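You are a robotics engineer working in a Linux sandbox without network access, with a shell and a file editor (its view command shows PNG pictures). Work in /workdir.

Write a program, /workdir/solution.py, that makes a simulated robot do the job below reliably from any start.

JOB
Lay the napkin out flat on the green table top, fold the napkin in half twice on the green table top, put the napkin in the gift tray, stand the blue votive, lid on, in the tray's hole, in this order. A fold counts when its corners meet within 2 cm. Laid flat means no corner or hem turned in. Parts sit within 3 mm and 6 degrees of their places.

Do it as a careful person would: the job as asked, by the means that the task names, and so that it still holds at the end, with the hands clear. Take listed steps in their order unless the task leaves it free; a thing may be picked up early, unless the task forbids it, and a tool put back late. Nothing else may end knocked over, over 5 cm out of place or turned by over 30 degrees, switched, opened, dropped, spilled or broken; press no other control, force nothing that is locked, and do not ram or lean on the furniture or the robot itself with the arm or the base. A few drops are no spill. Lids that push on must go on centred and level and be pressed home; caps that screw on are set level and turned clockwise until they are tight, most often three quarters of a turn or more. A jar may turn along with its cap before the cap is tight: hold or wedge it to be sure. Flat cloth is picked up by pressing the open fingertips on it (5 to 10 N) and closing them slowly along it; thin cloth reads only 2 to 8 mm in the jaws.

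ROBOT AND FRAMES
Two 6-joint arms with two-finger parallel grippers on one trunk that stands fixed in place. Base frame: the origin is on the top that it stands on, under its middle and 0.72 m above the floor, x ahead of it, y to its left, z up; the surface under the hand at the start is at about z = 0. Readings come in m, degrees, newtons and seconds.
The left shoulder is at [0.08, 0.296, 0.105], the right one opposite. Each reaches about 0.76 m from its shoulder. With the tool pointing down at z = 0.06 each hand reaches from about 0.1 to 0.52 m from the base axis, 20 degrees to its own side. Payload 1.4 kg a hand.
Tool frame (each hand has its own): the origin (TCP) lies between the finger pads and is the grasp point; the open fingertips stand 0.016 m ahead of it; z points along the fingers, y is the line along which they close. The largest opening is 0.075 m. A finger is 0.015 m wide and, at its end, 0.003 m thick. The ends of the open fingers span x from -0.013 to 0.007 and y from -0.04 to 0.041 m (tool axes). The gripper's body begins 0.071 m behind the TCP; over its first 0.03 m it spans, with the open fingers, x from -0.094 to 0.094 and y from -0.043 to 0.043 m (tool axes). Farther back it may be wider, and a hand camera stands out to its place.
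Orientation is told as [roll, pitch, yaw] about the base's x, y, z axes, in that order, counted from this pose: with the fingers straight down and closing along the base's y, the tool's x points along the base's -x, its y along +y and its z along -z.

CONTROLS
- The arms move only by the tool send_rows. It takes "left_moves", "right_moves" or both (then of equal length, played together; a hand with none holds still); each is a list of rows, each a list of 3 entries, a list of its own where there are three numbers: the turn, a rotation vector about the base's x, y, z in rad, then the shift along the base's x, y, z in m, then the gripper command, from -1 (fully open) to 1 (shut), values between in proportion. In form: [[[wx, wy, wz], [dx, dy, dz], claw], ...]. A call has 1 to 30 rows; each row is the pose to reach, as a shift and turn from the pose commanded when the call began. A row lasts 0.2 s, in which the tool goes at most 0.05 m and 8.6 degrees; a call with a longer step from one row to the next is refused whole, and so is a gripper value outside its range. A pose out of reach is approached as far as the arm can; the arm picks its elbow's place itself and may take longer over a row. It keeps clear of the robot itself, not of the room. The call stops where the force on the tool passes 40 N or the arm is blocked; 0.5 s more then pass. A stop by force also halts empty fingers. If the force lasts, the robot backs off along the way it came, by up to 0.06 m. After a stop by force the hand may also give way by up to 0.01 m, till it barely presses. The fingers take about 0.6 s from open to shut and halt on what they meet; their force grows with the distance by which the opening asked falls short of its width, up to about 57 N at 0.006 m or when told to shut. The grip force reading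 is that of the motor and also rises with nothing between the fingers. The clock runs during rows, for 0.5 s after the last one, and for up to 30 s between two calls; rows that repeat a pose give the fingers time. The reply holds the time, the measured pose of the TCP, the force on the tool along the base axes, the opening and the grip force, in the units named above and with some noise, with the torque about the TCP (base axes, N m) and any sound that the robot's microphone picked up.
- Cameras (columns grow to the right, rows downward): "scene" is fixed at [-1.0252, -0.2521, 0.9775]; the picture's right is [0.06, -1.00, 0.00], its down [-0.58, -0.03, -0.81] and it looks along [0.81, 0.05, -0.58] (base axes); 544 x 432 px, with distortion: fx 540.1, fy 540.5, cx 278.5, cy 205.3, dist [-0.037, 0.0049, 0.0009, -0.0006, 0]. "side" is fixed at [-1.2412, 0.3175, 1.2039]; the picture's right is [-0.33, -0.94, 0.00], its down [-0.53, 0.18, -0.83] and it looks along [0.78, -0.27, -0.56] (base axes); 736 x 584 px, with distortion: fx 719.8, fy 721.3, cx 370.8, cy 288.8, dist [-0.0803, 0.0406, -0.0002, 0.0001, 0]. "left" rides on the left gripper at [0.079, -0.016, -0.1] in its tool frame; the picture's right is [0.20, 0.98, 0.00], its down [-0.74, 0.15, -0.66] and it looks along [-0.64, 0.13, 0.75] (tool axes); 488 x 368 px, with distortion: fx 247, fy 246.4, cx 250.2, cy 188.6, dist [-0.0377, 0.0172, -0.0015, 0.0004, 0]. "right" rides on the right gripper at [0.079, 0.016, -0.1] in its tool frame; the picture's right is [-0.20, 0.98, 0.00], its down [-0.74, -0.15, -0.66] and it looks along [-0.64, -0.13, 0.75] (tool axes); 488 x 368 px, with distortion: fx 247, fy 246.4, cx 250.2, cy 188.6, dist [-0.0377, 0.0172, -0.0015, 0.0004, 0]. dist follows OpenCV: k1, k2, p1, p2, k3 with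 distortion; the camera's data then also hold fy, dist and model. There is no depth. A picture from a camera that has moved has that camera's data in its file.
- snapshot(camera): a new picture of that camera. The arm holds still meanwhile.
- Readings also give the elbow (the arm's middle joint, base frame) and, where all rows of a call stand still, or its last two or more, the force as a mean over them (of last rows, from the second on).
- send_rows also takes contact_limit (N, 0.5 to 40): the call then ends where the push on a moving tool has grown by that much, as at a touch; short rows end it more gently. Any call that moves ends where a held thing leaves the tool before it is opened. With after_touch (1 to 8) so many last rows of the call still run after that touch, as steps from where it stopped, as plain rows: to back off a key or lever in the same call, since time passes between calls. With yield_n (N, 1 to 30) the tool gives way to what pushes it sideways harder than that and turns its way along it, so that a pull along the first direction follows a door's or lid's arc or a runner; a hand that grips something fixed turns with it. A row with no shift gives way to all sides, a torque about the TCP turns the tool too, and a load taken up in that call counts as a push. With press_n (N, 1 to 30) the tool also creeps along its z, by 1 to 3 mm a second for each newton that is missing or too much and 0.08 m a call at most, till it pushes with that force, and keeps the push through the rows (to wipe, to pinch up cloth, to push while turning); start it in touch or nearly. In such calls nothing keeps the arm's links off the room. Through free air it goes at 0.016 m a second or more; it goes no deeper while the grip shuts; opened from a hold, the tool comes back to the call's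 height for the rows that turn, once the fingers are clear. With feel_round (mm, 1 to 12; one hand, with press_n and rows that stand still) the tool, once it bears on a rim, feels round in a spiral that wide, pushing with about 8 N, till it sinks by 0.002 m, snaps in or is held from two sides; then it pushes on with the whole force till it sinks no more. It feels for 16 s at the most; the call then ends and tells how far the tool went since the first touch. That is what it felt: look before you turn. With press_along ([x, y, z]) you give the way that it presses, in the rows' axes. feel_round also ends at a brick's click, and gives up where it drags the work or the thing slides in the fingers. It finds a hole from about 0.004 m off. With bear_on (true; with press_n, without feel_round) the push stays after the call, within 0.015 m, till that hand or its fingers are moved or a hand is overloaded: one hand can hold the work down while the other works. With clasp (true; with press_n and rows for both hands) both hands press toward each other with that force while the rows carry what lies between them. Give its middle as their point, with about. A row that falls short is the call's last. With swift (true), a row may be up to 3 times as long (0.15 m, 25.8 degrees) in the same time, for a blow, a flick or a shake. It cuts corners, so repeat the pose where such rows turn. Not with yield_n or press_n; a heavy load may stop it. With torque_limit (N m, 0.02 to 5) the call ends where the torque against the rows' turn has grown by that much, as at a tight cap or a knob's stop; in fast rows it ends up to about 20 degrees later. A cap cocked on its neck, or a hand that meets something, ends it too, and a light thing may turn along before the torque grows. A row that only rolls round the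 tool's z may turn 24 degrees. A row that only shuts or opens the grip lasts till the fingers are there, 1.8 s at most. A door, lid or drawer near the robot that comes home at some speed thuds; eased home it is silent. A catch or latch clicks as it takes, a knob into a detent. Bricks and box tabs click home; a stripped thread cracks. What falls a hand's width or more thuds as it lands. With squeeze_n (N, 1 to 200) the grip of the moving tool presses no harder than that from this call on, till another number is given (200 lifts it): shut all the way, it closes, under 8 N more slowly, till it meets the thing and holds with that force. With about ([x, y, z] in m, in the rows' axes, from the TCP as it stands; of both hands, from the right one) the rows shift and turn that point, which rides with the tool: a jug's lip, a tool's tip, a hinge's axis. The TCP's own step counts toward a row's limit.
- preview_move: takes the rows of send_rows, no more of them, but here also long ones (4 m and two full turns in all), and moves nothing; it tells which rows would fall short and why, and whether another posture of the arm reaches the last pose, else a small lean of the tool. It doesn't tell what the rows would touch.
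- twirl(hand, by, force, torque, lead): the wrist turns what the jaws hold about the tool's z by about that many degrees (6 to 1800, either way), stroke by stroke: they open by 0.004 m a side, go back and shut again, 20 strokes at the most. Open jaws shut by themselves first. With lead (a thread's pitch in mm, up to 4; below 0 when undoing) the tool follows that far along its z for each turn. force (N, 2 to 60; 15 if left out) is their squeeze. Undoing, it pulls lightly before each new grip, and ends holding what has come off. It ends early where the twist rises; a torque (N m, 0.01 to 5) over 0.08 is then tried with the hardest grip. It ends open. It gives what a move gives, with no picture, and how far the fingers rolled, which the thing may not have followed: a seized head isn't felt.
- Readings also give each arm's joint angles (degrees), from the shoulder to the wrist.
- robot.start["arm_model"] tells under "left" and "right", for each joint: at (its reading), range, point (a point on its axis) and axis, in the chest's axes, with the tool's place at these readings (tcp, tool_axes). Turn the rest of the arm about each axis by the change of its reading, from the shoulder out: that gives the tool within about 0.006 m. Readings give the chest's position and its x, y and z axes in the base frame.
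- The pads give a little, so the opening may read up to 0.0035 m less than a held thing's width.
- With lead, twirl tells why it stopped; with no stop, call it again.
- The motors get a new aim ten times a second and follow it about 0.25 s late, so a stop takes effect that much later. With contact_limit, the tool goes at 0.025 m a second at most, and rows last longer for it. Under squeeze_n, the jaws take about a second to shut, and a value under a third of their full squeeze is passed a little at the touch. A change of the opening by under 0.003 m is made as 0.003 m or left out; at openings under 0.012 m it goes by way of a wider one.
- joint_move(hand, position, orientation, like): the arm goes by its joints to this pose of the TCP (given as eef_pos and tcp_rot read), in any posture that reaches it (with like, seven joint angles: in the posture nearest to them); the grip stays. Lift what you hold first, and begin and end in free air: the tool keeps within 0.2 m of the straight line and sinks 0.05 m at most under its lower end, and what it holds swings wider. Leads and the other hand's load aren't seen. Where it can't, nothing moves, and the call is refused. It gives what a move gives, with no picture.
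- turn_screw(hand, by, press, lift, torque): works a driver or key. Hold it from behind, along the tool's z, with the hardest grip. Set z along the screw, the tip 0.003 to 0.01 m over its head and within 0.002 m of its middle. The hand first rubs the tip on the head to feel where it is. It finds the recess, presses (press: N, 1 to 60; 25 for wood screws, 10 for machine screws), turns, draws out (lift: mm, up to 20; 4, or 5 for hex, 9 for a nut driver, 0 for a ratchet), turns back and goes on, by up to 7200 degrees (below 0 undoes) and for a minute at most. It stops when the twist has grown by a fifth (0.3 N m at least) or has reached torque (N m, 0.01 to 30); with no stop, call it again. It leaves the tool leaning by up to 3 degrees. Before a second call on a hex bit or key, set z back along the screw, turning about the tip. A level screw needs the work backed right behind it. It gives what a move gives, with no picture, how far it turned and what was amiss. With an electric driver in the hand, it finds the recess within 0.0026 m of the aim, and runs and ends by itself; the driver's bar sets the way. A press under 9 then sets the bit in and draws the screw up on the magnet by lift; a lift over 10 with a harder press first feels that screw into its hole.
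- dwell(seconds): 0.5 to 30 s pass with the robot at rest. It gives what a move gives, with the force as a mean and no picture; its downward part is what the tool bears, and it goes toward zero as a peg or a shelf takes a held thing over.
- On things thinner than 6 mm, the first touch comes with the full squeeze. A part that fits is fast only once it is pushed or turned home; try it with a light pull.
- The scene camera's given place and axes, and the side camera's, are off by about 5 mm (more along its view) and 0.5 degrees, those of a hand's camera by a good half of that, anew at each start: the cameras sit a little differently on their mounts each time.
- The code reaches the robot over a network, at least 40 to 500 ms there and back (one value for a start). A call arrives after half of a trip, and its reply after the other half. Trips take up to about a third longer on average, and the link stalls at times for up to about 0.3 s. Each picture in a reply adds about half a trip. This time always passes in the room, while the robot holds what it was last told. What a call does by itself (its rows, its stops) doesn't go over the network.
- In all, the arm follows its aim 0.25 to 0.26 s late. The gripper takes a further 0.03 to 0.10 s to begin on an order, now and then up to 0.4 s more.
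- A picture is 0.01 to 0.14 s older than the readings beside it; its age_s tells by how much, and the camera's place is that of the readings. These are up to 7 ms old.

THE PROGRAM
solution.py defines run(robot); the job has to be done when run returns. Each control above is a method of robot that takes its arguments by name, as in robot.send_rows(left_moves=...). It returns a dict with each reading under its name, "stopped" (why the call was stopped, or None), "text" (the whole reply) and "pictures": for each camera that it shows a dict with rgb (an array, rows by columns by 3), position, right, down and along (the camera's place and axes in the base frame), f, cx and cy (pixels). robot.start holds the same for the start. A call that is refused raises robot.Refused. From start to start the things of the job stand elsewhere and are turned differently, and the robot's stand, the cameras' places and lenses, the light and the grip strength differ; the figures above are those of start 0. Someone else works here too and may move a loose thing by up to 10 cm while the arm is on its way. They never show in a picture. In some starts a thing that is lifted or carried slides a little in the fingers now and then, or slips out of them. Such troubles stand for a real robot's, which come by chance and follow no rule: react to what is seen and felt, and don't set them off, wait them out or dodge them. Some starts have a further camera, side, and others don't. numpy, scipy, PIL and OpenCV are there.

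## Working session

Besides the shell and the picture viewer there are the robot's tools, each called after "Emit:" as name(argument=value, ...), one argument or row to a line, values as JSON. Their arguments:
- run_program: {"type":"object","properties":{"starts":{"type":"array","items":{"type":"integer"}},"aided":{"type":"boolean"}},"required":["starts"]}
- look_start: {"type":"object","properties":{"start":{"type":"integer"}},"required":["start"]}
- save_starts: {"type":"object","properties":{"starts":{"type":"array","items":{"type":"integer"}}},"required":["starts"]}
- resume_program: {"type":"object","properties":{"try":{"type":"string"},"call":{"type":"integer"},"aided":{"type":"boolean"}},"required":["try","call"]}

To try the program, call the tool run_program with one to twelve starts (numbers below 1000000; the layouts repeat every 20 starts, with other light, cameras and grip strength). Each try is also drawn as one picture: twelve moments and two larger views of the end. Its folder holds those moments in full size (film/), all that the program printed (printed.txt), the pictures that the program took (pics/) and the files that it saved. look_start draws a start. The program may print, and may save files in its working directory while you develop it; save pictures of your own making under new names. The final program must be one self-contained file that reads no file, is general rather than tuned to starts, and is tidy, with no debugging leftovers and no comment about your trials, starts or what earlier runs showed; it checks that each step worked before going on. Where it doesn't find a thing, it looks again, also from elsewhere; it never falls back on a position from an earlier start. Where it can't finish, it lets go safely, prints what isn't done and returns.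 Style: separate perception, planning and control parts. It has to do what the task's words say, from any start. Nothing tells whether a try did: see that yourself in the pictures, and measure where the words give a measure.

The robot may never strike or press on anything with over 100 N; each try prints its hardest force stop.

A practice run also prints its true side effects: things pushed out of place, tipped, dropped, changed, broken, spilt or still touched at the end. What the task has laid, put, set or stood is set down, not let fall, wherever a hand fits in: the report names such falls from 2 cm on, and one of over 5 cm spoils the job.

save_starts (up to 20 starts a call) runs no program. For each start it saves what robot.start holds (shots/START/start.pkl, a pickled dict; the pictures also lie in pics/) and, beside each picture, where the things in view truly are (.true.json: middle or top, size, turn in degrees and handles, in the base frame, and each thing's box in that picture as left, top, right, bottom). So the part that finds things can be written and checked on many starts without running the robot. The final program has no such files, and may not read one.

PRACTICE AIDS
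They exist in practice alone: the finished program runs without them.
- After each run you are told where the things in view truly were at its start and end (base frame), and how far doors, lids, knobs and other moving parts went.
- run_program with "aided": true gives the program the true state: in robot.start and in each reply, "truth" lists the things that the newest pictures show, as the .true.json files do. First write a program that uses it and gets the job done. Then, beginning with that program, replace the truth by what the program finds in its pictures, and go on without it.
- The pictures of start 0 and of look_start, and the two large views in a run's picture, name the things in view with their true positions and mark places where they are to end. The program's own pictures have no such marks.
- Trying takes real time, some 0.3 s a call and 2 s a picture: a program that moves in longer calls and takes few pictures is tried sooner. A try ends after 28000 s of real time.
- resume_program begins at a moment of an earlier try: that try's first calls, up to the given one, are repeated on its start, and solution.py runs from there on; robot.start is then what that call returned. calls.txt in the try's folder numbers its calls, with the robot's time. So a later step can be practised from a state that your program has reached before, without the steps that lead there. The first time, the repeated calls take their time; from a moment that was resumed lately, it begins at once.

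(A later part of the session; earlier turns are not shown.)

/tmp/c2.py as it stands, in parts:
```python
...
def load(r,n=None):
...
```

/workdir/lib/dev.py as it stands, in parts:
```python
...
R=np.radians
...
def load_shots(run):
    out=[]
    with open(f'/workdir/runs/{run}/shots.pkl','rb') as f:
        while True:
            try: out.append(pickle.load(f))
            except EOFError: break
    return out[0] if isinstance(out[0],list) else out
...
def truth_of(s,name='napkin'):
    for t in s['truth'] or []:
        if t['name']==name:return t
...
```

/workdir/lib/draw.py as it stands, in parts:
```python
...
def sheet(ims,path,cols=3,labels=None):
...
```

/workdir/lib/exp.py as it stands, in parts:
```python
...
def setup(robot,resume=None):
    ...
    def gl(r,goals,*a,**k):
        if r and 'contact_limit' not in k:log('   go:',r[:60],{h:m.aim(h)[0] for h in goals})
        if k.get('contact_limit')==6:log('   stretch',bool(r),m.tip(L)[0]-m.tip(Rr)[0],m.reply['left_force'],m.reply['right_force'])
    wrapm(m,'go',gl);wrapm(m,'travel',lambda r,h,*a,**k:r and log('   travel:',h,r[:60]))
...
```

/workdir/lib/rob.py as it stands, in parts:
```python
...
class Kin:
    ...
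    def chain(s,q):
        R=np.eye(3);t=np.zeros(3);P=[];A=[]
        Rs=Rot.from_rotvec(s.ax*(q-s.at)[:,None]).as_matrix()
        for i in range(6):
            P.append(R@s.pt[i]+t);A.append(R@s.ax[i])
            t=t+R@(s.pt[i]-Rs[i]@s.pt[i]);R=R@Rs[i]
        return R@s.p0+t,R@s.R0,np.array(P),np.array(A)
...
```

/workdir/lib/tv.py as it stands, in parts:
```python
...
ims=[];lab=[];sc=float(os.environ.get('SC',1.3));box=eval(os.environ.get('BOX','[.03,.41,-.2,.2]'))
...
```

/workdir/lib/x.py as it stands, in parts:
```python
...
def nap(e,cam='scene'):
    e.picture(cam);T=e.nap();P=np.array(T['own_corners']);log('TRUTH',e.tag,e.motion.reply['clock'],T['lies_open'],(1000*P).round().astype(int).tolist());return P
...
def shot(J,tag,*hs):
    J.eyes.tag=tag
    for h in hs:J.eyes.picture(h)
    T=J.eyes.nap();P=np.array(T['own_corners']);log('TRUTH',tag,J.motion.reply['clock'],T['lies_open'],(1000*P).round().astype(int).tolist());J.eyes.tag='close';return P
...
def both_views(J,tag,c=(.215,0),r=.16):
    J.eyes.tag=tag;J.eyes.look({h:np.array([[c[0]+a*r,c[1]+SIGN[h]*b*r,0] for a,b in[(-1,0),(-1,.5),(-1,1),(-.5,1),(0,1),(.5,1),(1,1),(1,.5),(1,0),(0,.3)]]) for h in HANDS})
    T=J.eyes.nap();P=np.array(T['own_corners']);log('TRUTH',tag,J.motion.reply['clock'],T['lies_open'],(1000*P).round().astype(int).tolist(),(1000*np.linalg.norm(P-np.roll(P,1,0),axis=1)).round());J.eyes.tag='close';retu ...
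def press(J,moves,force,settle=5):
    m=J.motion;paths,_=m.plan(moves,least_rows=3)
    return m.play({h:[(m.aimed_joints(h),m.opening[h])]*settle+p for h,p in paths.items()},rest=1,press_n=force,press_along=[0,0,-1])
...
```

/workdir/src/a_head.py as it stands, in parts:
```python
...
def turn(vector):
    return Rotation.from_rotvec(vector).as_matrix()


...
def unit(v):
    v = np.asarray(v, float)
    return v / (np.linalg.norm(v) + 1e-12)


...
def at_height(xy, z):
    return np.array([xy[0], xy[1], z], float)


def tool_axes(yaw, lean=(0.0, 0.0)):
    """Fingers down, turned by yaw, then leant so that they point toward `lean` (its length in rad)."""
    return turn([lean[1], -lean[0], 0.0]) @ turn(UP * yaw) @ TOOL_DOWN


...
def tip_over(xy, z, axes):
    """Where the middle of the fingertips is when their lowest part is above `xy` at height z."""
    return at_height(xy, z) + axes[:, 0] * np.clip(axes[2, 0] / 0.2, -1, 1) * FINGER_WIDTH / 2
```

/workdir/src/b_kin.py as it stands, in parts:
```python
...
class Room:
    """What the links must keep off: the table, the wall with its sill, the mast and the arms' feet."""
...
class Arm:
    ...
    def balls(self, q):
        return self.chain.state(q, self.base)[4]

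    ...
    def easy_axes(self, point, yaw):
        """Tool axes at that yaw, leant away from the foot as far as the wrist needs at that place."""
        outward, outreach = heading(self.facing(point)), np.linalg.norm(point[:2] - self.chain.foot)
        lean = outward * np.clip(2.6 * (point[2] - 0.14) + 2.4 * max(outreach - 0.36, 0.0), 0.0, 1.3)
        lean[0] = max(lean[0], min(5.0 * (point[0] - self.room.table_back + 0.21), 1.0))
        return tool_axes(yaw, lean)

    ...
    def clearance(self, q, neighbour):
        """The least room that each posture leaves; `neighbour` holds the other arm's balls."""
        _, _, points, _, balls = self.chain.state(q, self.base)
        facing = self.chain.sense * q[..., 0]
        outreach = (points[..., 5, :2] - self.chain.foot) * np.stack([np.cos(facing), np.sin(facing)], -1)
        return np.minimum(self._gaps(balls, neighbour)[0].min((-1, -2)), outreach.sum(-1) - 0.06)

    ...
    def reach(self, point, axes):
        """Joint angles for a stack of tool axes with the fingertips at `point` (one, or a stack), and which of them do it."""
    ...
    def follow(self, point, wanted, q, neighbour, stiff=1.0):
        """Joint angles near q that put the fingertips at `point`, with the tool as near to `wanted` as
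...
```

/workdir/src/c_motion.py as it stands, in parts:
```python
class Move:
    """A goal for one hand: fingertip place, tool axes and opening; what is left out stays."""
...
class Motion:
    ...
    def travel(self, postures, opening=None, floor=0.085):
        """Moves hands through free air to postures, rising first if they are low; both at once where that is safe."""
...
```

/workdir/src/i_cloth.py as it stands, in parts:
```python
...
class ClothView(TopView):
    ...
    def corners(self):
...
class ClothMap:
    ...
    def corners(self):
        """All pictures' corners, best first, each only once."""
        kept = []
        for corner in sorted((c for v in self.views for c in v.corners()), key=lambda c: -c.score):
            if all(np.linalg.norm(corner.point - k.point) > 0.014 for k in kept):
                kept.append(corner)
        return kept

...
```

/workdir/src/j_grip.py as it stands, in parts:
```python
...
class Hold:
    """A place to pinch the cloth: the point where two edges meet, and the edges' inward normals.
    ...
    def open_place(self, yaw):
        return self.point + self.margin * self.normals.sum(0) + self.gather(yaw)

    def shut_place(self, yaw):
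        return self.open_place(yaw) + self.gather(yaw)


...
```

```bash
cd /workdir && cat src/k_flatplan.py src/m_hands.py src/p_job.py; cat lib/last.py lib/tv.py
```

```text
NEAR_EDGE, FAR_EDGE = 0.064, 0.366       # the flat napkin's edges, between the mast and the sill


class Spread:
    """Two holds on one edge, the cloth lying to the left of the way from the first to the second. They are
    surely `width` apart on the cloth, and at most `widest`. `promise` tells how much spreading them will do."""

    def __init__(self, first, second, width, widest, promise):
        self.first, self.second, self.width, self.widest, self.promise = first, second, width, widest, promise
        self.carry = self.edge = None

    def plan(self, arms):
        """Chooses the hands, and with them whether the held edge is laid down near or far."""
        line = bearing(self.second.point - self.first.point)
        for hands, edge, laid_line in ((HANDS, NEAR_EDGE, -np.pi / 2), (HANDS[::-1], FAR_EDGE, np.pi / 2)):
            swing = wrap(laid_line - line)
            if abs(swing) < np.radians(115):
                holds = dict(zip(hands, (self.first, self.second)))
                goals = {h: hold.moved([edge, SIGN[h] * self.widest / 2], swing + wrap(line + back - hold.line))
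                         for (h, hold), back in zip(holds.items(), (0.0, np.pi))}
                carry = Carry(arms, holds, goals)
                if np.isfinite(carry.cost) and (self.carry is None or carry.cost < self.carry.cost):
                    self.carry, self.edge = carry, edge
        return self.promise / (1 + 0.03 * self.carry.cost) if self.carry else 0.0


def corner_pair_spreads(napkin, corners):
    """Spreads by two corners that may be neighbours."""
    for a, b in itertools.permutations(corners, 2):
        apart = np.linalg.norm(b.point - a.point)
        if not 0.1 < apart < SIDE + 0.015:
            continue
        edge = napkin.edge_from(a, 0)
        off = np.linalg.norm(edge - b.point, axis=1)
        traced = np.argmin(off) * TopView.CELL if len(edge) and off.min() < 0.01 else None
        stripes_agree = (a.hemmed_side, b.hemmed_side) == ((0, 1) if a.hem == b.hem else (1, 0))
        line = bearing(b.point - a.point)
        lines = bearing(a.sides[0]), bearing(b.sides[1])
        askew = max(abs(wrap(lines[0] - line)), abs(wrap(lines[1] - line - np.pi)))
        if askew > np.radians(100) or not (stripes_agree or traced):
            continue
        whole = traced is not None and traced > SIDE - 0.02
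        promise = (a.score * b.score) ** 0.3 * (1.5 if whole else 0.9) * (1.0 if stripes_agree else 0.55)
        width = SIDE if whole and stripes_agree else min(apart, SIDE)
        yield Spread(Hold.at_corner(a, lines[0]), Hold.at_corner(b, lines[1]), width, SIDE, promise / (1 + 0.15 * askew))


def edge_spreads(napkin, corners):
    """Spreads by a corner and a place farther along one of its edges: they bare the edge on its other side."""
    for corner, side in itertools.product(corners, (0, 1)):
        edge = napkin.edge_from(corner, side)
        distance = np.linalg.norm(edge - corner.point, axis=1)
        for width in (0.15, 0.185, 0.22, 0.26):
            i = np.argmax(distance > width) if len(edge) else 0
            if not 20 < i < len(edge) - 5:
                break
            line, tangent = bearing(edge[i] - corner.point), bearing(edge[i + 5] - edge[i - 20])
            sense = 1 - 2 * side
            bend = sense * wrap(line - bearing(corner.sides[side]))
            if np.radians(-15) < bend < np.radians(36):
                holds = Hold.at_corner(corner, line), Hold(edge[i], tangent + sense * 0.75 * np.pi, line + np.pi, 0.014)
                promise = corner.score ** 0.6 * (0.55 + width) * (1 - (bend / np.radians(48)) ** 2)
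                yield Spread(*holds[::sense], width, width, promise)


def best_spread(napkin, arms, least_promise):
    corners = [c for c in napkin.corners() if c.score > 0.2][:6]
    spreads = sorted([*corner_pair_spreads(napkin, corners), *edge_spreads(napkin, corners)], key=lambda s: -s.promise)
    best, best_worth = None, least_promise
    for spread in spreads[:10]:
        if spread.promise > best_worth:
            worth = spread.plan(arms)
            if worth > best_worth:
                best, best_worth = spread, worth
    return best


def best_streak(napkin, arms, tried):
    """The hand, hold and posture for picking the cloth up by one pointed place, not one that was `tried`."""
    options = []
    for corner in napkin.corners()[:6]:
        hold = Hold.at_corner(corner, bearing(corner.inward))
        stale = sum(np.linalg.norm(corner.point - point) < 0.02 for point in tried)
        for hand, arm in arms.items():
            grips = Grips(arm, hold, YAWS)
            if len(grips.q):
                options.append((0.05 * grips.costs[0] + stale - corner.score, hand, hold, grips.q[0]))
    return min(options, key=lambda option: option[0])[1:] if options else None
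class Hands:
    """What the hands do with cloth."""

    PINCH_PRESS, RELEASE_PRESS = 6, 3
    THINNEST = 0.0004

    def __init__(self, motion, eyes):
        self.motion, self.eyes = motion, eyes

    def park(self, hand):
        motion, arm = self.motion, self.motion.arms[hand]
        point = at_height(arm.chain.foot + [0.14, SIGN[hand] * 0.12], 0.16)
        if np.linalg.norm(motion.aim(hand)[0] - point) > 0.01:
            motion.travel({hand: arm.reach(point, arm.easy_axes(point, arm.facing(point))[None])[0][0]}, FULL_OPENING)

    def holds_cloth(self, hand):
        return self.THINNEST < self.motion.reading(hand, "opening") < 0.02

    def hover(self, hand, q, height=0.085):
        """Brings the open hand above where it is in posture q."""
        motion, arm = self.motion, self.motion.arms[hand]
        point, axes = arm.tip(q)
        above, miss = arm.follow(point + UP * height, axes, q, motion.balls(OTHER[hand]))
        return miss < 0.02 and not motion.travel(hand, above, FULL_OPENING, floor=height - 0.01)

    def look_again(self, hand, hold):
        """The hold as the hand sees it from close by; None if the cloth is no longer there."""
        view = ClothView(self.eyes.picture(hand), hold.point, 0.08, self.eyes.open_table)
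        near = [c for c in view.corners() if np.linalg.norm(c.point - hold.point) < 0.025] if hold.corner else []
        if near:
            corner = min(near, key=lambda c: np.linalg.norm(c.point - hold.point) - 0.02 * c.score)
            return Hold(corner.point, hold.inward, hold.line, hold.margin, corner)
        return None if view.at(view.table, [hold.point + 0.035 * heading(hold.inward)])[0] > 0.5 else hold

    def touch_down(self, places):
        self.motion.go({h: Move(at_height(p, -0.008)) for h, p in places.items()}, speed=0.025, contact_limit=4)

    def press(self, moves, force):
        """Plays the moves of fingers that stand on the table, keeping up their push."""
        self.motion.go({h: [Move(opening=self.motion.opening[h]), *m] for h, m in moves.items()},
                       least_rows=3, rest=1, press_n=force, press_along=[0, 0, -1])

    def pinch(self, hand, hold, q):
        """Pinches up the cloth; returns the hold as it was taken, or None."""
        motion, axes = self.motion, self.motion.arms[hand].tip(q)[1]
        hold = self.look_again(hand, hold) if self.hover(hand, q) else None
        if hold is None:
            return None
        yaw = yaw_of(axes)
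        start, end = hold.open_place(yaw), hold.shut_place(yaw)
        motion.go({hand: [Move(at_height(start, 0.045), axes, Hold.OPENING), Move(at_height(start, 0.009))]}, speed=0.12)
        self.touch_down({hand: start})
        z = motion.aim(hand)[0][2]
        self.press({hand: [Move(at_height((start + end) / 2, z), opening=Hold.OPENING / 2), Move(at_height(end, z), opening=0.0)]},
                   self.PINCH_PRESS)
        return hold if self.holds_cloth(hand) else None

    def unpinch(self, shifts):
        """Sets the shut fingers on the table and opens them there while the hands shift, which smooths the pinch out."""
        motion = self.motion
        self.touch_down({h: motion.aim(h)[0] for h in shifts})
        self.press({h: [Move(motion.aim(h)[0] + at_height(shift, 0.0) * share, opening=(Hold.OPENING + 0.004) * share)
                        for share in (0.5, 1.0)] for h, shift in shifts.items()}, self.RELEASE_PRESS)
        motion.go({h: Move(motion.aim(h)[0] + UP * 0.06) for h in shifts}, speed=0.12)

    def put_down(self):
        """Lowers whatever the hands hold to the table and lets go."""
        motion = self.motion
        for hand in HANDS:
            if motion.opening[hand] < 0.02:
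                point, axes = motion.aim(hand)
                low = np.array([np.clip(point[0], 0.13, 0.3), point[1], 0.01])
                if self.holds_cloth(hand):
                    motion.go({hand: Move(low, motion.arms[hand].easy_axes(low, yaw_of(axes)))})
                motion.go({hand: Move(opening=Hold.OPENING)}, least_rows=3)
                motion.go({hand: Move(motion.aim(hand)[0] + UP * 0.05)})

    def easy_move(self, hand, point, yaw):
        """A move to the point with a yaw as near to that one as the wrist allows."""
        arm, point = self.motion.arms[hand], np.array(point, float)
        facing = arm.facing(point)
        return Move(point, arm.easy_axes(point, facing + np.clip(wrap(yaw - facing), -1.8, 1.8)))

    def streak(self, hand, hold, q):
        """Hangs the cloth from one pinch and draws it out along the table."""
        self.park(OTHER[hand])
        if self.pinch(hand, hold, q):
            motion, sign = self.motion, SIGN[hand]
            point, axes = motion.aim(hand)
            yaw = yaw_of(axes) - sign * np.pi / 2 - hold.inward
            way = [(-0.12, 0.46), (-0.08, 0.39), (0.1, 0.2), (0.27, 0.04), (0.32, 0.007)]
            moves = [self.easy_move(hand, [0.22, sign * y, z], yaw) for y, z in way]
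            lift = self.easy_move(hand, at_height(point, 0.12), yaw_of(axes))
            if not (motion.go({hand: [lift, moves[0]]}, speed=0.22, rest=1) or motion.go({hand: moves[1:]}, speed=0.22)):
                self.unpinch({hand: np.zeros(2)})
                return True
        self.put_down()
        return False

    def pinch_both(self, carry):
        """Pinches at both holds, first with the hand that is out."""
        first = min(HANDS, key=lambda h: abs(self.motion.aim(h)[0][1]))
        self.park(OTHER[first])
        return all(self.pinch(h, carry.holds[h], carry.take[h]) for h in (first, OTHER[first]))

    def spread(self, spread):
        """Hangs the cloth from two pinches, draws it taut and lays it down."""
        if self.pinch_both(spread.carry) and self._hang_and_lay(spread):
            self.unpinch({h: -1.15 * goal.gather(yaw_of(spread.carry.lay[h])) for h, goal in spread.carry.goals.items()})
            return True
        self.put_down()
        return False

    def _hang_and_lay(self, spread):
        motion, carry = self.motion, spread.carry
        points, yaws = ({h: part(motion.aim(h)) for h in HANDS} for part in (lambda a: a[0], lambda a: yaw_of(a[1])))
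        ends = {h: carry.goals[h].shut_place(yaw_of(carry.lay[h])) for h in HANDS}
        turns = {h: carry.goals[h].inward - carry.holds[h].inward for h in HANDS}
        line, middle = (points["left"] - points["right"])[:2], (points["left"] + points["right"])[:2] / 2
        widest = ends["left"][1] - ends["right"][1] - 0.004
        gap = widest - (spread.widest - spread.width)
        hang = np.array([0.375 if spread.edge == NEAR_EDGE else 0.068, 0.0])
        height = 0.32 if spread.widest == SIDE else 0.36

        def both(centre, z, gap, done=1.0):
            across = gap / 2 * heading(np.pi / 2 + (1 - done) * wrap(bearing(line) - np.pi / 2))
            return {h: self.easy_move(h, at_height(centre + SIGN[h] * across, z), yaws[h] + done * turns[h]) for h in HANDS}

        def through(*stages, **options):
            return motion.go({h: [stage[h] for stage in stages] for h in HANDS}, **options)

        first_gap, over = min(np.linalg.norm(line), gap), np.array([0.21, 0.0])
        if through({h: Move(points[h] + UP * 0.04) for h in HANDS}, both((2 * middle + over) / 3, 0.15, first_gap, 0.35),
                   both((middle + 2 * over) / 3, 0.25, (first_gap + gap) / 2, 0.7), both(over, height, gap), speed=0.2):
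            return False
        if gap < widest - 0.002:
            through(both(over, height, widest), contact_limit=6)
            gap = min(motion.tip("left")[0][1] - motion.tip("right")[0][1] - 0.008, widest)
        ends = {h: np.array([ends[h][0], SIGN[h] * gap / 2]) for h in HANDS}
        start = both(hang, height, gap)
        return not (through(start, speed=0.15, rest=3) or through(
            {h: Move(at_height(start[h].point, 0.3)) for h in HANDS},
            {h: Move(at_height(0.95 * ends[h] + 0.05 * start[h].point[:2], 0.022), carry.lay[h]) for h in HANDS},
            {h: Move(at_height(ends[h], 0.008)) for h in HANDS}, speed=0.2))
class Job:
    """The steps of the job, each checked by looking."""

    def __init__(self, motion, eyes):
        self.motion, self.eyes = motion, eyes
        self.hands = Hands(motion, eyes)

    def survey(self, targets, least_views=1):
        """Looks at the napkin until its whole outline has been seen."""
        napkin = ClothMap([0.2, 0.0], 0.4, self.eyes.open_table)
        hand = min(HANDS, key=lambda h: abs(self.motion.aim(h)[0][1] - targets[:, 1].mean()))
        for count in range(1, 5):
            self.hands.park(OTHER[hand])
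            napkin.add(self.eyes.look(hand, targets))
            rim = napkin.unseen_rim()
            if napkin.area < 0.004:
                targets = disc_points([0.2, SIGN[hand] * 0.15], 0.25)
            elif len(rim) >= 60:
                targets = np.vstack([napkin.points[::len(napkin.points) // 8], rim[::len(rim) // 24]])
            elif count >= least_views:
                break
            if count < least_views or napkin.area < 0.004 or targets[:, 1].mean() * SIGN[hand] < -0.12:
                hand = OTHER[hand]
        return napkin

    @staticmethod
    def lies_flat(napkin):
        box, filled = napkin.rectangle()
        sides = np.linalg.norm(box - np.roll(box, 1, 0), axis=1)
        corners = [c.point for c in napkin.corners() if c.score > 0.35]
        return (filled > 0.93 and np.all(np.abs(sides - SIDE) < 0.014) and len(corners) >= 4
                and cdist(box, corners).min(1).max() < 0.016)

    def flatten(self):
        scene = ClothView(self.eyes.scene, [0.2, 0.0], 0.4, self.eyes.open_table, z=0.02)
        napkin = self.survey(disc_points(scene.points[scene.cloth].mean(0), 0.15), least_views=2)
        tried = []
        for _ in range(self.ROUNDS):
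            if self.lies_flat(napkin):
                return napkin
            spread = best_spread(napkin, self.motion.arms, 0.25)
            if spread:
                self.hands.spread(spread)
                targets = disc_points([0.21, 0.0], 0.19)
            else:
                hand, hold, q = best_streak(napkin, self.motion.arms, tried)
                tried = [] if self.hands.streak(hand, hold, q) else tried + [hold.point]
                targets = np.vstack([disc_points([0.22, SIGN[hand] * y], 0.1) for y in (0.0, 0.2)])
            napkin = self.survey(targets)
        return napkin
    ROUNDS = 4
"""last.py [n] [cols] : log and pictures of the last n runs"""
import sys,glob,os;sys.path.insert(0,'/workdir/lib')
from cview import *
runs=sorted(os.listdir('/workdir/runs'))[-int(sys.argv[1]) if len(sys.argv)>1 else -1:];ims=[];lab=[]
for r in runs:
    print('==',r);print(''.join(l[:200].rstrip('\n')+'\n' for l in open(f'/workdir/runs/{r}/log.txt')),end='')
    for i,s in enumerate(load_shots(r)):
        if s['cam'] in HANDS and s['tag'] not in('close','start'):ims.append(cv2.resize(s['pic']['rgb'][:310,20:470],None,fx=.85,fy=.85,interpolation=cv2.INTER_AREA));lab.append(f"{r[:3]} {i} {s['tag']} {s['cam'][0]}")
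sheet(ims,'/workdir/view/a.png',int(sys.argv[2]) if len(sys.argv)>2 else 4,lab)
"""tv.py run:index ... : rectified top views with the true corners"""
import sys;sys.path.insert(0,'/workdir/lib')
from cview import *
import os
ims=[];lab=[];sc=float(os.environ.get('SC',1.3));box=eval(os.environ.get('BOX','[.03,.41,-.2,.2]'))
for a in sys.argv[1:]:
    r,ii=a.split(':');r=[x for x in sorted(os.listdir('/workdir/runs')) if x.startswith(r)][0];S=load_shots(r)
    for i in ii.split(','):
        s=S[int(i)];cv=ClothView(view_of(s),[(box[0]+box[1])/2,(box[2]+box[3])/2],max(box[1]-box[0],box[3]-box[2])/2+.01,FE.open_table)
        ims.append(draw_cloth(cv,cv.corners(),truth_of(s),sc=sc,box=box));lab.append(f'{r[:3]} {i}')
sheet(ims,'/workdir/view/a.png',int(os.environ.get('COLS',3)),lab)
```

```bash
cd /workdir && SC=1.5 COLS=2 python lib/tv.py 020:2,3
```

```text
(no output)
```

View /workdir/view/a.png

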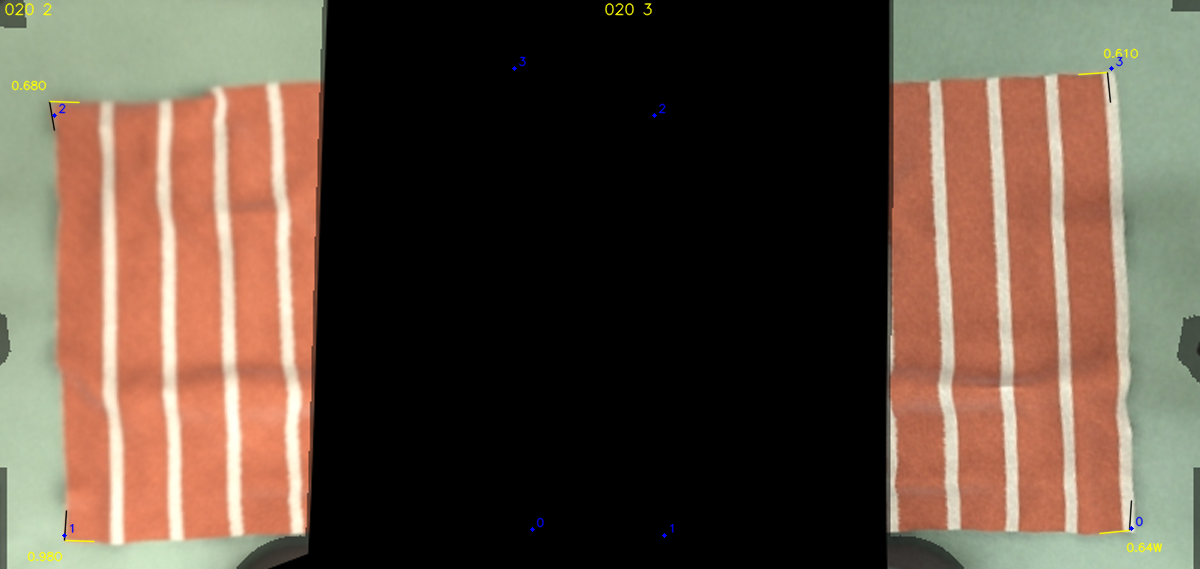

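```bash
cd /workdir && ls runs/020_start4 runs/020_start4/film runs/020_start4/pics | head -70; python - <<'E'
import sys;sys.path.insert(0,'lib')
from dev import *
S=load_shots('020_start4')
print(truth_of(S[0]))
E
```

```text
runs/020_start4:
calls.txt
film
film.png
log.txt
pics
printed.txt
shots.pkl
solution.py

runs/020_start4/film:
00_230s.png
01_230s.png
02_244s.png
03_244s.png
04_258s.png
05_258s.png
06_276s.png
07_276s.png
08_292s.png
09_292s.png
10_306s.png
11_306s.png

runs/020_start4/pics:
127_left.json
127_left.png
135_left.json
135_left.png
137_left.json
137_left.png
141_left.json
141_left.png
142_right.json
142_right.png
152_left.json
152_left.png
155_left.json
155_left.png
156_right.json
156_right.png
{'name': 'napkin', 'centre': [0.385, 0.006, 0.206], 'corners': [[0.374, -0.129, 0.306], [0.397, -0.141, 0.06], [0.418, 0.159, 0.078], [0.41, 0.162, 0.071]], 'top_z': 0.339, 'own_corners': [[0.378, -0.084, 0.306], [0.374, 0.115, 0.302], [0.41, 0.162, 0.071], [0.397, -0.141, 0.06]], 'lies_open': 0.12}
```

View /workdir/runs/020_start4/film.png

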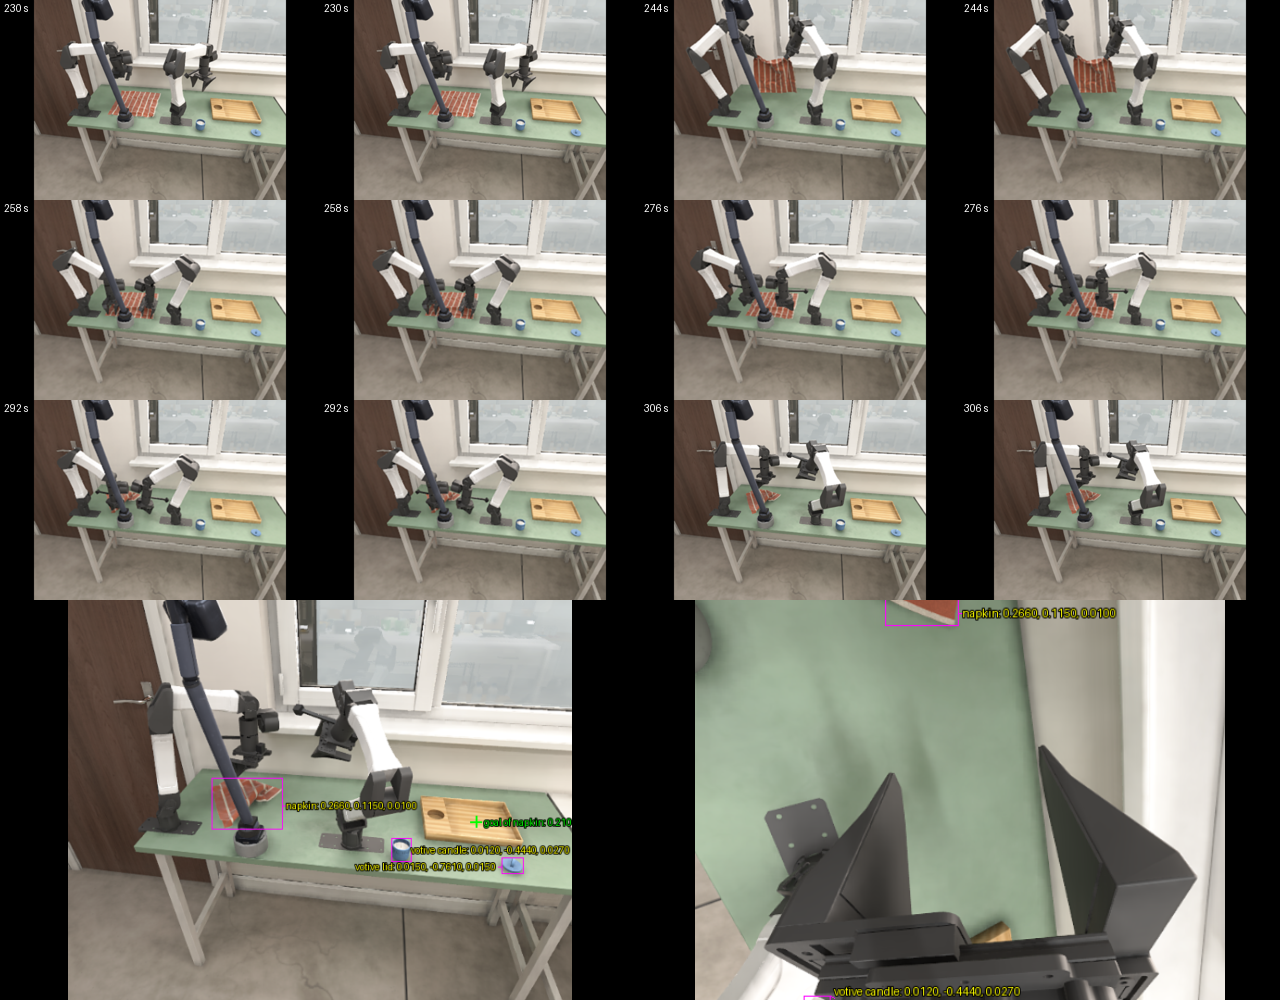

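```bash
cd /workdir && python - <<'E'
import cv2
a=cv2.imread('runs/020_start4/film/02_244s.png');print(a.shape)
h,w=a.shape[:2]
c=a[int(h*.1):int(h*.65),int(w*.15):int(w*.65)]
cv2.imwrite('view/a.png',cv2.resize(c,None,fx=3,fy=3,interpolation=cv2.INTER_CUBIC))
E
```

```text
(400, 640, 3)
```

View /workdir/view/a.png

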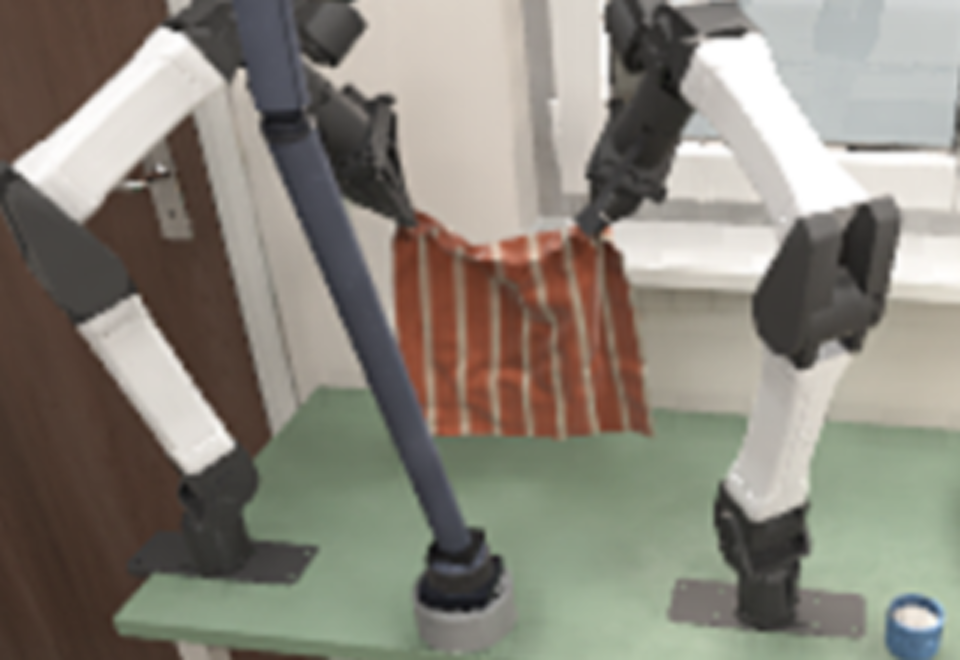

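```bash
cd /workdir
cat > solution.py <<'E'
import sys; sys.path.insert(0,'/workdir/lib')
from x import *
def run(robot):
    J=setup(robot,'013_start4');m,e,H=J.motion,J.eyes,J.hands;e.tag='close'
    def thru(*st,**o):return m.go({h:[s[h] for s in st] for h in HANDS},**o)
    gap=m.tip(L)[0][1]-m.tip(Rr)[0][1]
    def at(x,z,g=None,vert=False):
        out={}
        for h in HANDS:
            p=np.array([x,SIGN[h]*(g or gap)/2,z]);out[h]=Move(p,tool_axes(0) if vert else m.arms[h].easy_axes(p,0))
        return out
    def rep(t):
        e.tag=t;nap(e);log('   tips',m.tip(L)[0],m.tip(Rr)[0],m.reply['left_force'],m.reply['right_force'],m.reply['left_opening'],m.reply['right_opening'])
    thru(at(.09,.05),at(.2,.22),at(.24,.35),speed=.22);rep('hang')
    robot.dwell(seconds=2);rep('hang+2')
    for d in (.01,.02):
        thru(at(.24,.35,gap+d),rest=1);rep(f'wider {d}')
    gap+=.008
    m.ROW_SHIFT,m.ROW_TURN=.145,R(25)
    thru(at(.24,.44),at(.24,.44),at(.24,.33),at(.24,.44),at(.24,.33),at(.24,.44),at(.24,.35),speed=.7,swift=True,rest=2);rep('updown')
    thru(at(.32,.35),at(.19,.35),at(.32,.35),at(.19,.35),at(.26,.35),speed=.7,swift=True,rest=4);rep('shaken')
    m.ROW_SHIFT,m.ROW_TURN=.046,R(8.2)
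    low=min(np.array(e.nap()['own_corners'])[2:,2]);hang=.35-low;log('hang',hang)
    thru(at(.38,hang+.012),speed=.15,rest=3);rep('ready')
    thru(at(.33,hang-.03),at(.12,.035),at(.085,.016,vert=True),at(.076,.008,vert=True),speed=.15);rep('laid')
    press(J,{h:[Move(m.aim(h)[0]+np.array([0,SIGN[h]*.025*s,0]),opening=.05*s) for s in(.4,.7,1)] for h in HANDS},3)
    P=both_views(J,'A')
E
```

```text
(no output)
```

Emit:
resume_program(
  try="020_start4",
  call=100,
  aided=true,
)

```text
start 4: the program ran to its end; ended at 280 s after 20 calls; force stops 0; side effects: none; picture: runs/021_start4/film.png
truly, at the start (base frame, m): napkin middle [0.128, -0.039, 0.018], its own corners [[0.075, 0.053, 0.001], [0.171, 0.023, 0.004], [0.099, -0.104, 0.029], [0.119, 0.004, 0.044]], 22% lying open; green table top top [0.199, -0.32, 0.0], turned 90.0 degrees; gift tray top [0.21, -0.707, 0.005], turned 90.0 degrees; votive candle middle [0.012, -0.444, 0.027], turned 179.0 degrees; votive lid middle [0.015, -0.761, 0.015], turned 158.0 degrees; gift tray middle [0.21, -0.67, 0.014], turned -90.0 degrees; door lever middle [0.472, 0.561, 0.301], turned to -0.0 degrees (shut 0.0, open 40.0)
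truly, at the end (base frame, m): napkin middle [0.226, 0.004, 0.002], its own corners [[0.071, -0.155, 0.001], [0.072, 0.159, 0.001], [0.36, 0.163, 0.001], [0.385, -0.147, 0.004]], 96% lying open; green table top top [0.199, -0.32, 0.0], turned 90.0 degrees; gift tray top [0.21, -0.707, 0.005], turned 90.0 degrees; votive candle middle [0.012, -0.444, 0.027], turned 179.0 degrees; votive lid middle [0.015, -0.761, 0.015], turned 158.0 degrees
truly, parts that move: door lever turns from 0 (shut) to 40 (open) degrees: -0 at the start, -0 to -0 on the way, -0 at the end
```

```bash
cd /workdir && cat runs/021_start4/log.txt | cut -c1-220; python - <<'E'
import sys;sys.path.insert(0,'lib')
from cview import *
S=load_shots('021_start4');ims=[];lab=[]
for s in S:
    if s['cam']=='scene':
        ims.append(cv2.resize(s['pic']['rgb'][20:230,60:290],None,fx=1.6,fy=1.6,interpolation=cv2.INTER_CUBIC));lab.append(s['tag'])
sheet(ims,'view/b.png',4,lab);print(len(S))
E
SC=1.3 COLS=2 python lib/tv.py 021:8,9
```

```text
TRUTH hang 244.8 0.14 [[239, -91, 329], [236, 119, 325], [241, 161, 87], [258, -147, 80]]
   tips [0.243 0.107 0.346] [ 0.242 -0.105  0.35 ] [-1.2, -0.3, -3.7] [1.3, -0.3, 2.1] 0.0016 0.0016
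TRUTH hang+2 244.8 0.14 [[239, -91, 329], [237, 118, 324], [262, 162, 86], [267, -147, 80]]
   tips [0.243 0.107 0.346] [ 0.242 -0.105  0.35 ] [-1.2, -0.3, -3.7] [1.3, -0.3, 2.1] 0.0016 0.0016
TRUTH wider 0.01 250.7 0.12 [[239, -95, 327], [237, 123, 324], [268, 162, 86], [269, -145, 78]]
   tips [0.243 0.111 0.347] [ 0.242 -0.11   0.348] [0.2, -1.0, 0.9] [-0.6, 1.1, 2.0] 0.0016 0.0016
TRUTH wider 0.02 253.0 0.11 [[240, -99, 328], [235, 127, 325], [262, 163, 86], [268, -144, 78]]
   tips [0.242 0.116 0.347] [ 0.243 -0.114  0.348] [-0.6, -1.4, -1.3] [0.3, 0.9, 2.4] 0.0016 0.0016
TRUTH updown 256.6 0.11 [[240, -96, 332], [238, 123, 327], [267, 161, 89], [266, -147, 83]]
   tips [0.244 0.111 0.349] [ 0.243 -0.109  0.354] [-0.4, 1.0, -0.8] [-0.1, -0.2, 1.4] 0.0016 0.0016
TRUTH shaken 260.2 0.12 [[259, -97, 328], [258, 123, 326], [296, 163, 89], [292, -143, 79]]
   tips [0.264 0.111 0.348] [ 0.262 -0.11   0.35 ] [0.1, -0.1, -2.0] [0.2, -0.3, -1.5] 0.0016 0.0016
hang 0.27099999999999996
TRUTH ready 263.7 0.12 [[384, -98, 262], [379, 126, 261], [405, 162, 27], [382, -145, 16]]
   tips [0.381 0.109 0.279] [ 0.383 -0.108  0.281] [0.8, -0.7, 1.4] [0.2, 0.3, -0.2] 0.0016 0.0016
TRUTH laid 269.0 0.9 [[73, -128, 1], [70, 130, 1], [360, 163, 1], [384, -147, 4]]
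   tips [0.08  0.11  0.006] [ 0.079 -0.108  0.007] [-0.6, 0.1, 1.6] [0.6, 2.1, 0.4] 0.0016 0.0016
TRUTH A 278.4 0.96 [[71, -155, 1], [72, 159, 1], [360, 163, 1], [385, -147, 4]] [314. 314. 288. 311.]
10
```

View /workdir/view/b.png

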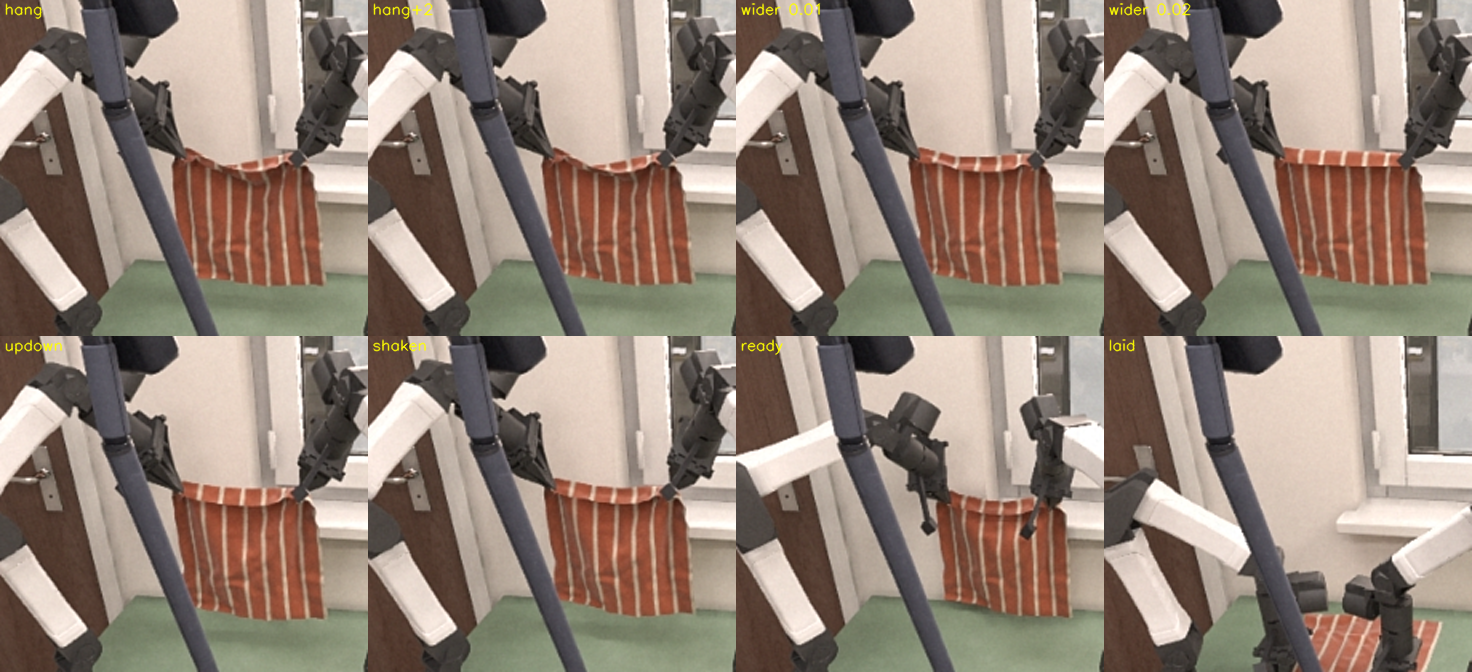

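View /workdir/view/a.png

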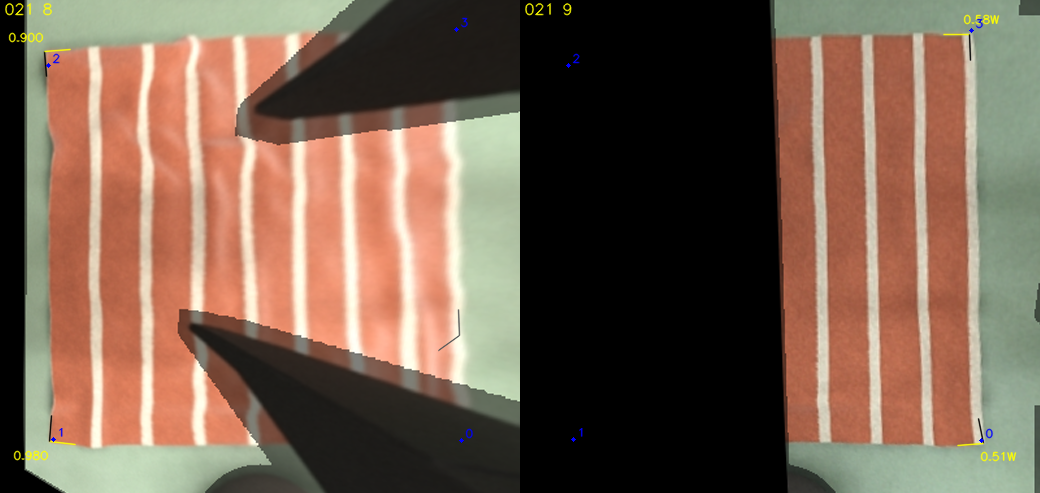

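```bash
cd /workdir
cat lib/fake.py; cat lib/cview.py; python - <<'E'
import sys;sys.path.insert(0,'lib')
from dev import *
t,room,cal=pickle.load(open('runs/013_start4/calib.pkl','rb'))
print(room.table_back,cal.extent)
for h,p in (('left',(.335,.14)),('right',(.335,-.14)),('left',(.35,.135)),('right',(.35,-.135))):
    arm=cal.arms[h];arm.room=Room(room.table_back,[a.chain.foot for a in cal.arms.values()])
    out=[]
    for y in range(-180,180,15):
        for l in (0,8,-8,16,-16,24,-24,31,-31,38,-38,45,-45):
            ax=turn(R(y)*UP)@TOOL_DOWN@turn([0,R(l),0]);q,ok=arm.reach(tip_over(p,.004,ax),ax[None])
            if ok[0] and arm.clearance(q,None)[0]>0:out.append((y,l));break
    print(h,p,out)
E
```

```text
"""kinematic stand-in for the robot: checks rows and returns saved pictures"""
from dev import *
class Fake:
    class Refused(Exception):pass
    def __init__(s,n=0):
        s.start=pickle.load(open(f'/workdir/shots/{n}/start.pkl','rb'));s.m=Motion(s,MODEL);s.r=slim(s.start);s.q={h:s.m.read_joints(h) for h in HANDS};s.worst=1
        s.cams={h:HandCamera(View(s.start['pictures'][h]),*s.m.arms[h].chain.pose(s.q[h])) for h in HANDS}
        for a in s.m.arms.values():a.room=Room(3,[])if 0 else Room(3,[np.array([5,5.])])
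    def send_rows(s,left_moves=None,right_moves=None,**o):
        for h,rows in(('left',left_moves),('right',right_moves)):
            if not rows:continue
            a=s.m.arms[h];p0,r0=a.chain.pose(s.q[h]);pp,pr=p0,r0;assert len(rows)<=30
            for w,d,c in rows:
                p,r=p0+d,turn(w)@r0;k=3 if o.get('swift') else 1;assert np.linalg.norm(p-pp)<.05*k and np.linalg.norm(turn_vector(r@pr.T))<R(8.6)*k;pp,pr=p,r
                for _ in range(8):
                    pos,ax,pts,sp,_b=a.chain.state(s.q[h]);J=np.vstack([np.cross(sp,pos-pts).T,sp.T]);s.q[h]=s.q[h]+np.linalg.lstsq(J,np.r_[p-pos,turn_vector(r@ax.T)],rcond=1e-3)[0]
                if 'contact_limit' in o and a.tip(s.q[h])[0][2]<.003:break
            s.r[h+'_eef_pos']=list(a.chain.pose(s.q[h])[0]);s.r[h+'_joint angles']=list(np.insert(np.degrees(s.q[h]),2,0));s.r[h+'_opening']=max((1-c)/2*.075,.0015)
        s.r['clock']=round(s.r['clock']+.2*len(left_moves or right_moves)+.7,1);s.r['stopped']='touch' if 'contact_limit' in o else None
        return dict(s.r)
    def snapshot(s,camera):
        p=dict(s.start['pictures'][camera])
        if camera in HANDS:
            pos,ax=s.m.arms[camera].chain.pose(s.q[camera]);c=s.cams[camera];p['position']=pos+ax@c.place;p['right'],p['down'],p['along']=c.axes@ax.T
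            v=View(p);u=np.dstack(np.meshgrid(np.arange(488.),np.arange(368.)));P=v.on_level(u.reshape(-1,2)).reshape(368,488,3)
            img=np.zeros((368,488,3),np.uint8)+np.uint8([150,140,135]);img[(P[...,0]>-.052)&(P[...,0]<.446)&(P[...,1]>-1.005)&(P[...,1]<.366)]=[140,158,138]
            cen,ang=s.napkin;Q=(P[...,:2]-cen)@np.array([heading(ang),heading(ang+np.pi/2)]).T+.15;ins=np.all((Q>0)&(Q<.3),-1)
            img[ins]=[200,105,80];img[ins&(Q[...,0]%.0375<.0094)]=[225,205,190];p['rgb']=cv2.GaussianBlur(img,(0,0),.8)
        return dict(pictures={camera:p})
    napkin=(np.array([.207,0]),.0)
def verbose(m):
    old=m.go
    def go(goals,speed=.18,least_rows=1,**o):
        P,miss=m.plan(goals,speed,least_rows)
        if miss>.004:
            print('MISS',round(miss,3))
            for i in range(0,len(next(iter(P.values()))) if miss>.012 else 0,3):
                print('  ',*[f"{h[0]} {m.arms[h].tip(P[h][i][0])[0]} {np.degrees(P[h][i][0]).round()} {m.arms[h].clearance(P[h][i][0],m.arms[OTHER[h]].balls(P[OTHER[h]][i][0]) if OTHER[h] in P else m.balls(OTHER[h])):.3f}" for h in P])
        return old(goals,speed,least_rows,**o)
    m.go=go
from dev import *
from draw import sheet
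class FakeEyes(Eyes):
    def __init__(s,dy=0):
        class Rb: start=S0
        s.motion=Motion(Rb,MODEL);s.calibration=type('K',(),dict(extent=np.array([-.052,.446,-1.005+dy,.366+dy])))
FE=FakeEyes()
def draw_cloth(cv,corners=(),T=None,sc=1.0,box=None,txt=True):
    im=cv.layer(cv.view.rgb).copy();im[~cv.seen]//=2
    im=cv2.resize(im,None,fx=sc,fy=sc,interpolation=cv2.INTER_CUBIC)
    im=np.ascontiguousarray(im.transpose(1,0,2)[::-1,::-1]);N=im.shape[0]
    def px(p): q=(np.asarray(p[:2])-cv.origin)/cv.CELL*sc;return (int(N-1-q[1]),int(N-1-q[0]))
    for c in corners:
        col=(255,255,0) if c.score>.5 else (0,255,255) if c.score>.25 else (90,90,90)
        for k,s in enumerate(c.sides): cv2.line(im,px(c.point),px(c.point+s*.02),(0,0,0) if k==c.hemmed_side and c.score>.25 else col,1,cv2.LINE_AA)
        if c.score>.1 and txt: cv2.putText(im,f"{c.score:.2f}{'W' if c.hem else 'O'}",tuple(np.add(px(c.point-c.inward*.016),[-20,4]).tolist()),0,.38,col,1,cv2.LINE_AA)
    if T:
        for k,p in enumerate(T['own_corners']):
            p=np.array(p);e=cv.view.place;g=e+(p-e)*(e[2]-cv.z)/(e[2]-p[2]);q=px(g);cv2.circle(im,q,2,(0,0,255),-1);cv2.putText(im,f'{k}'+(f'^{p[2]*1000:.0f}' if p[2]>.005 else ''),(q[0]+4,q[1]-3),0,.38,(0,0,255),1,cv2.LINE_AA)
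    if box is not None:
        a,b=px([box[1],box[3]]),px([box[0],box[2]]);im=im[max(a[1],0):b[1],max(a[0],0):b[0]]
    return im
0.4437209472591225 [-0.056  0.444 -1.01   0.367]
left (0.335, 0.14) [(-150, 31), (-135, 31), (-120, 31), (-105, 31), (-45, -45), (-30, -38), (-15, -31), (0, -31), (15, -31), (30, -38), (45, -45)]
right (0.335, -0.14) [(-45, -45), (-30, -38), (-15, -31), (0, -31), (15, -31), (30, -38), (45, -45), (105, 31), (120, 31), (135, 31), (150, 31), (165, 38)]
left (0.35, 0.135) [(-150, 38), (-135, 38), (-120, 38), (-105, 38), (-30, -45), (-15, -45), (0, -38), (15, -45), (30, -45)]
right (0.35, -0.135) [(-30, -45), (-15, -45), (0, -38), (15, -45), (30, -45), (105, 38), (120, 38), (135, 38), (150, 38)]
```

```bash
cd /workdir && cat > solution.py <<'E'
import sys; sys.path.insert(0,'/workdir/lib')
from x import *
def run(robot):
    J=setup(robot,'013_start4');m,e,H=J.motion,J.eyes,J.hands;e.tag='close';h=L
    def axs(y,l):return turn(R(y)*UP)@TOOL_DOWN@turn([0,R(l),0])
    for name,y,l in (('diag',-135,38),('edge',0,-38)):
        P=np.array(e.nap()['own_corners']) if name!='diag' else None
        corner=np.array([.370,.163]) if P is None else P[2,:2]+([.01,0] if np.linalg.norm(P[2]-P[1])<.298 else [0,0])
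        ax=axs(y,l);hold=Hold(corner,R(-135),0,.011);yaw=R(y)
        a,b=hold.open_place(yaw),hold.shut_place(yaw);log(name,a,b)
        q,ok=m.arms[h].reach(tip_over(a,.004,ax),ax[None]);q,_=m.arms[h].follow(tip_over(a,.07,ax),ax,q[0],m.balls(Rr));m.travel({h:q},.036,floor=.06)
        m.go({h:[Move(tip_over(a,.02,ax),ax),Move(tip_over(a,.006,ax))]},speed=.12,least_rows=2);say(m,h,'down');shot(J,'down',h)
        press(J,{h:[Move(m.aim(h)[0]+at_height(b-a,0)*s,opening=.036*(1-s)) for s in(.5,1)]},6);say(m,h,'pinched')
        out=unit(a-b)
        m.go({h:Move(tip_over(b+.02*out,.035,ax))},speed=.1);say(m,h,'lifted');shot(J,'lifted',h)
        m.go({h:[Move(tip_over(b+.02*out,.014,ax)),Move(tip_over(b,.005,ax))]},speed=.06);shot(J,'low',h)
        press(J,{h:[Move(m.aim(h)[0]+at_height(out*.027*s,0),opening=.054*s) for s in(.4,.7,1)]},3);say(m,h,'released')
        m.go({h:Move(m.aim(h)[0]+UP*.09,opening=.075)});P=shot(J,'after',h);log((1000*np.linalg.norm(P-np.roll(P,1,0),axis=1)).round())
E
tail -3 runs/021_start4/calls.txt
```

```text
118 278.4 s send_rows
119 278.9 s snapshot
120 279.7 s snapshot
```

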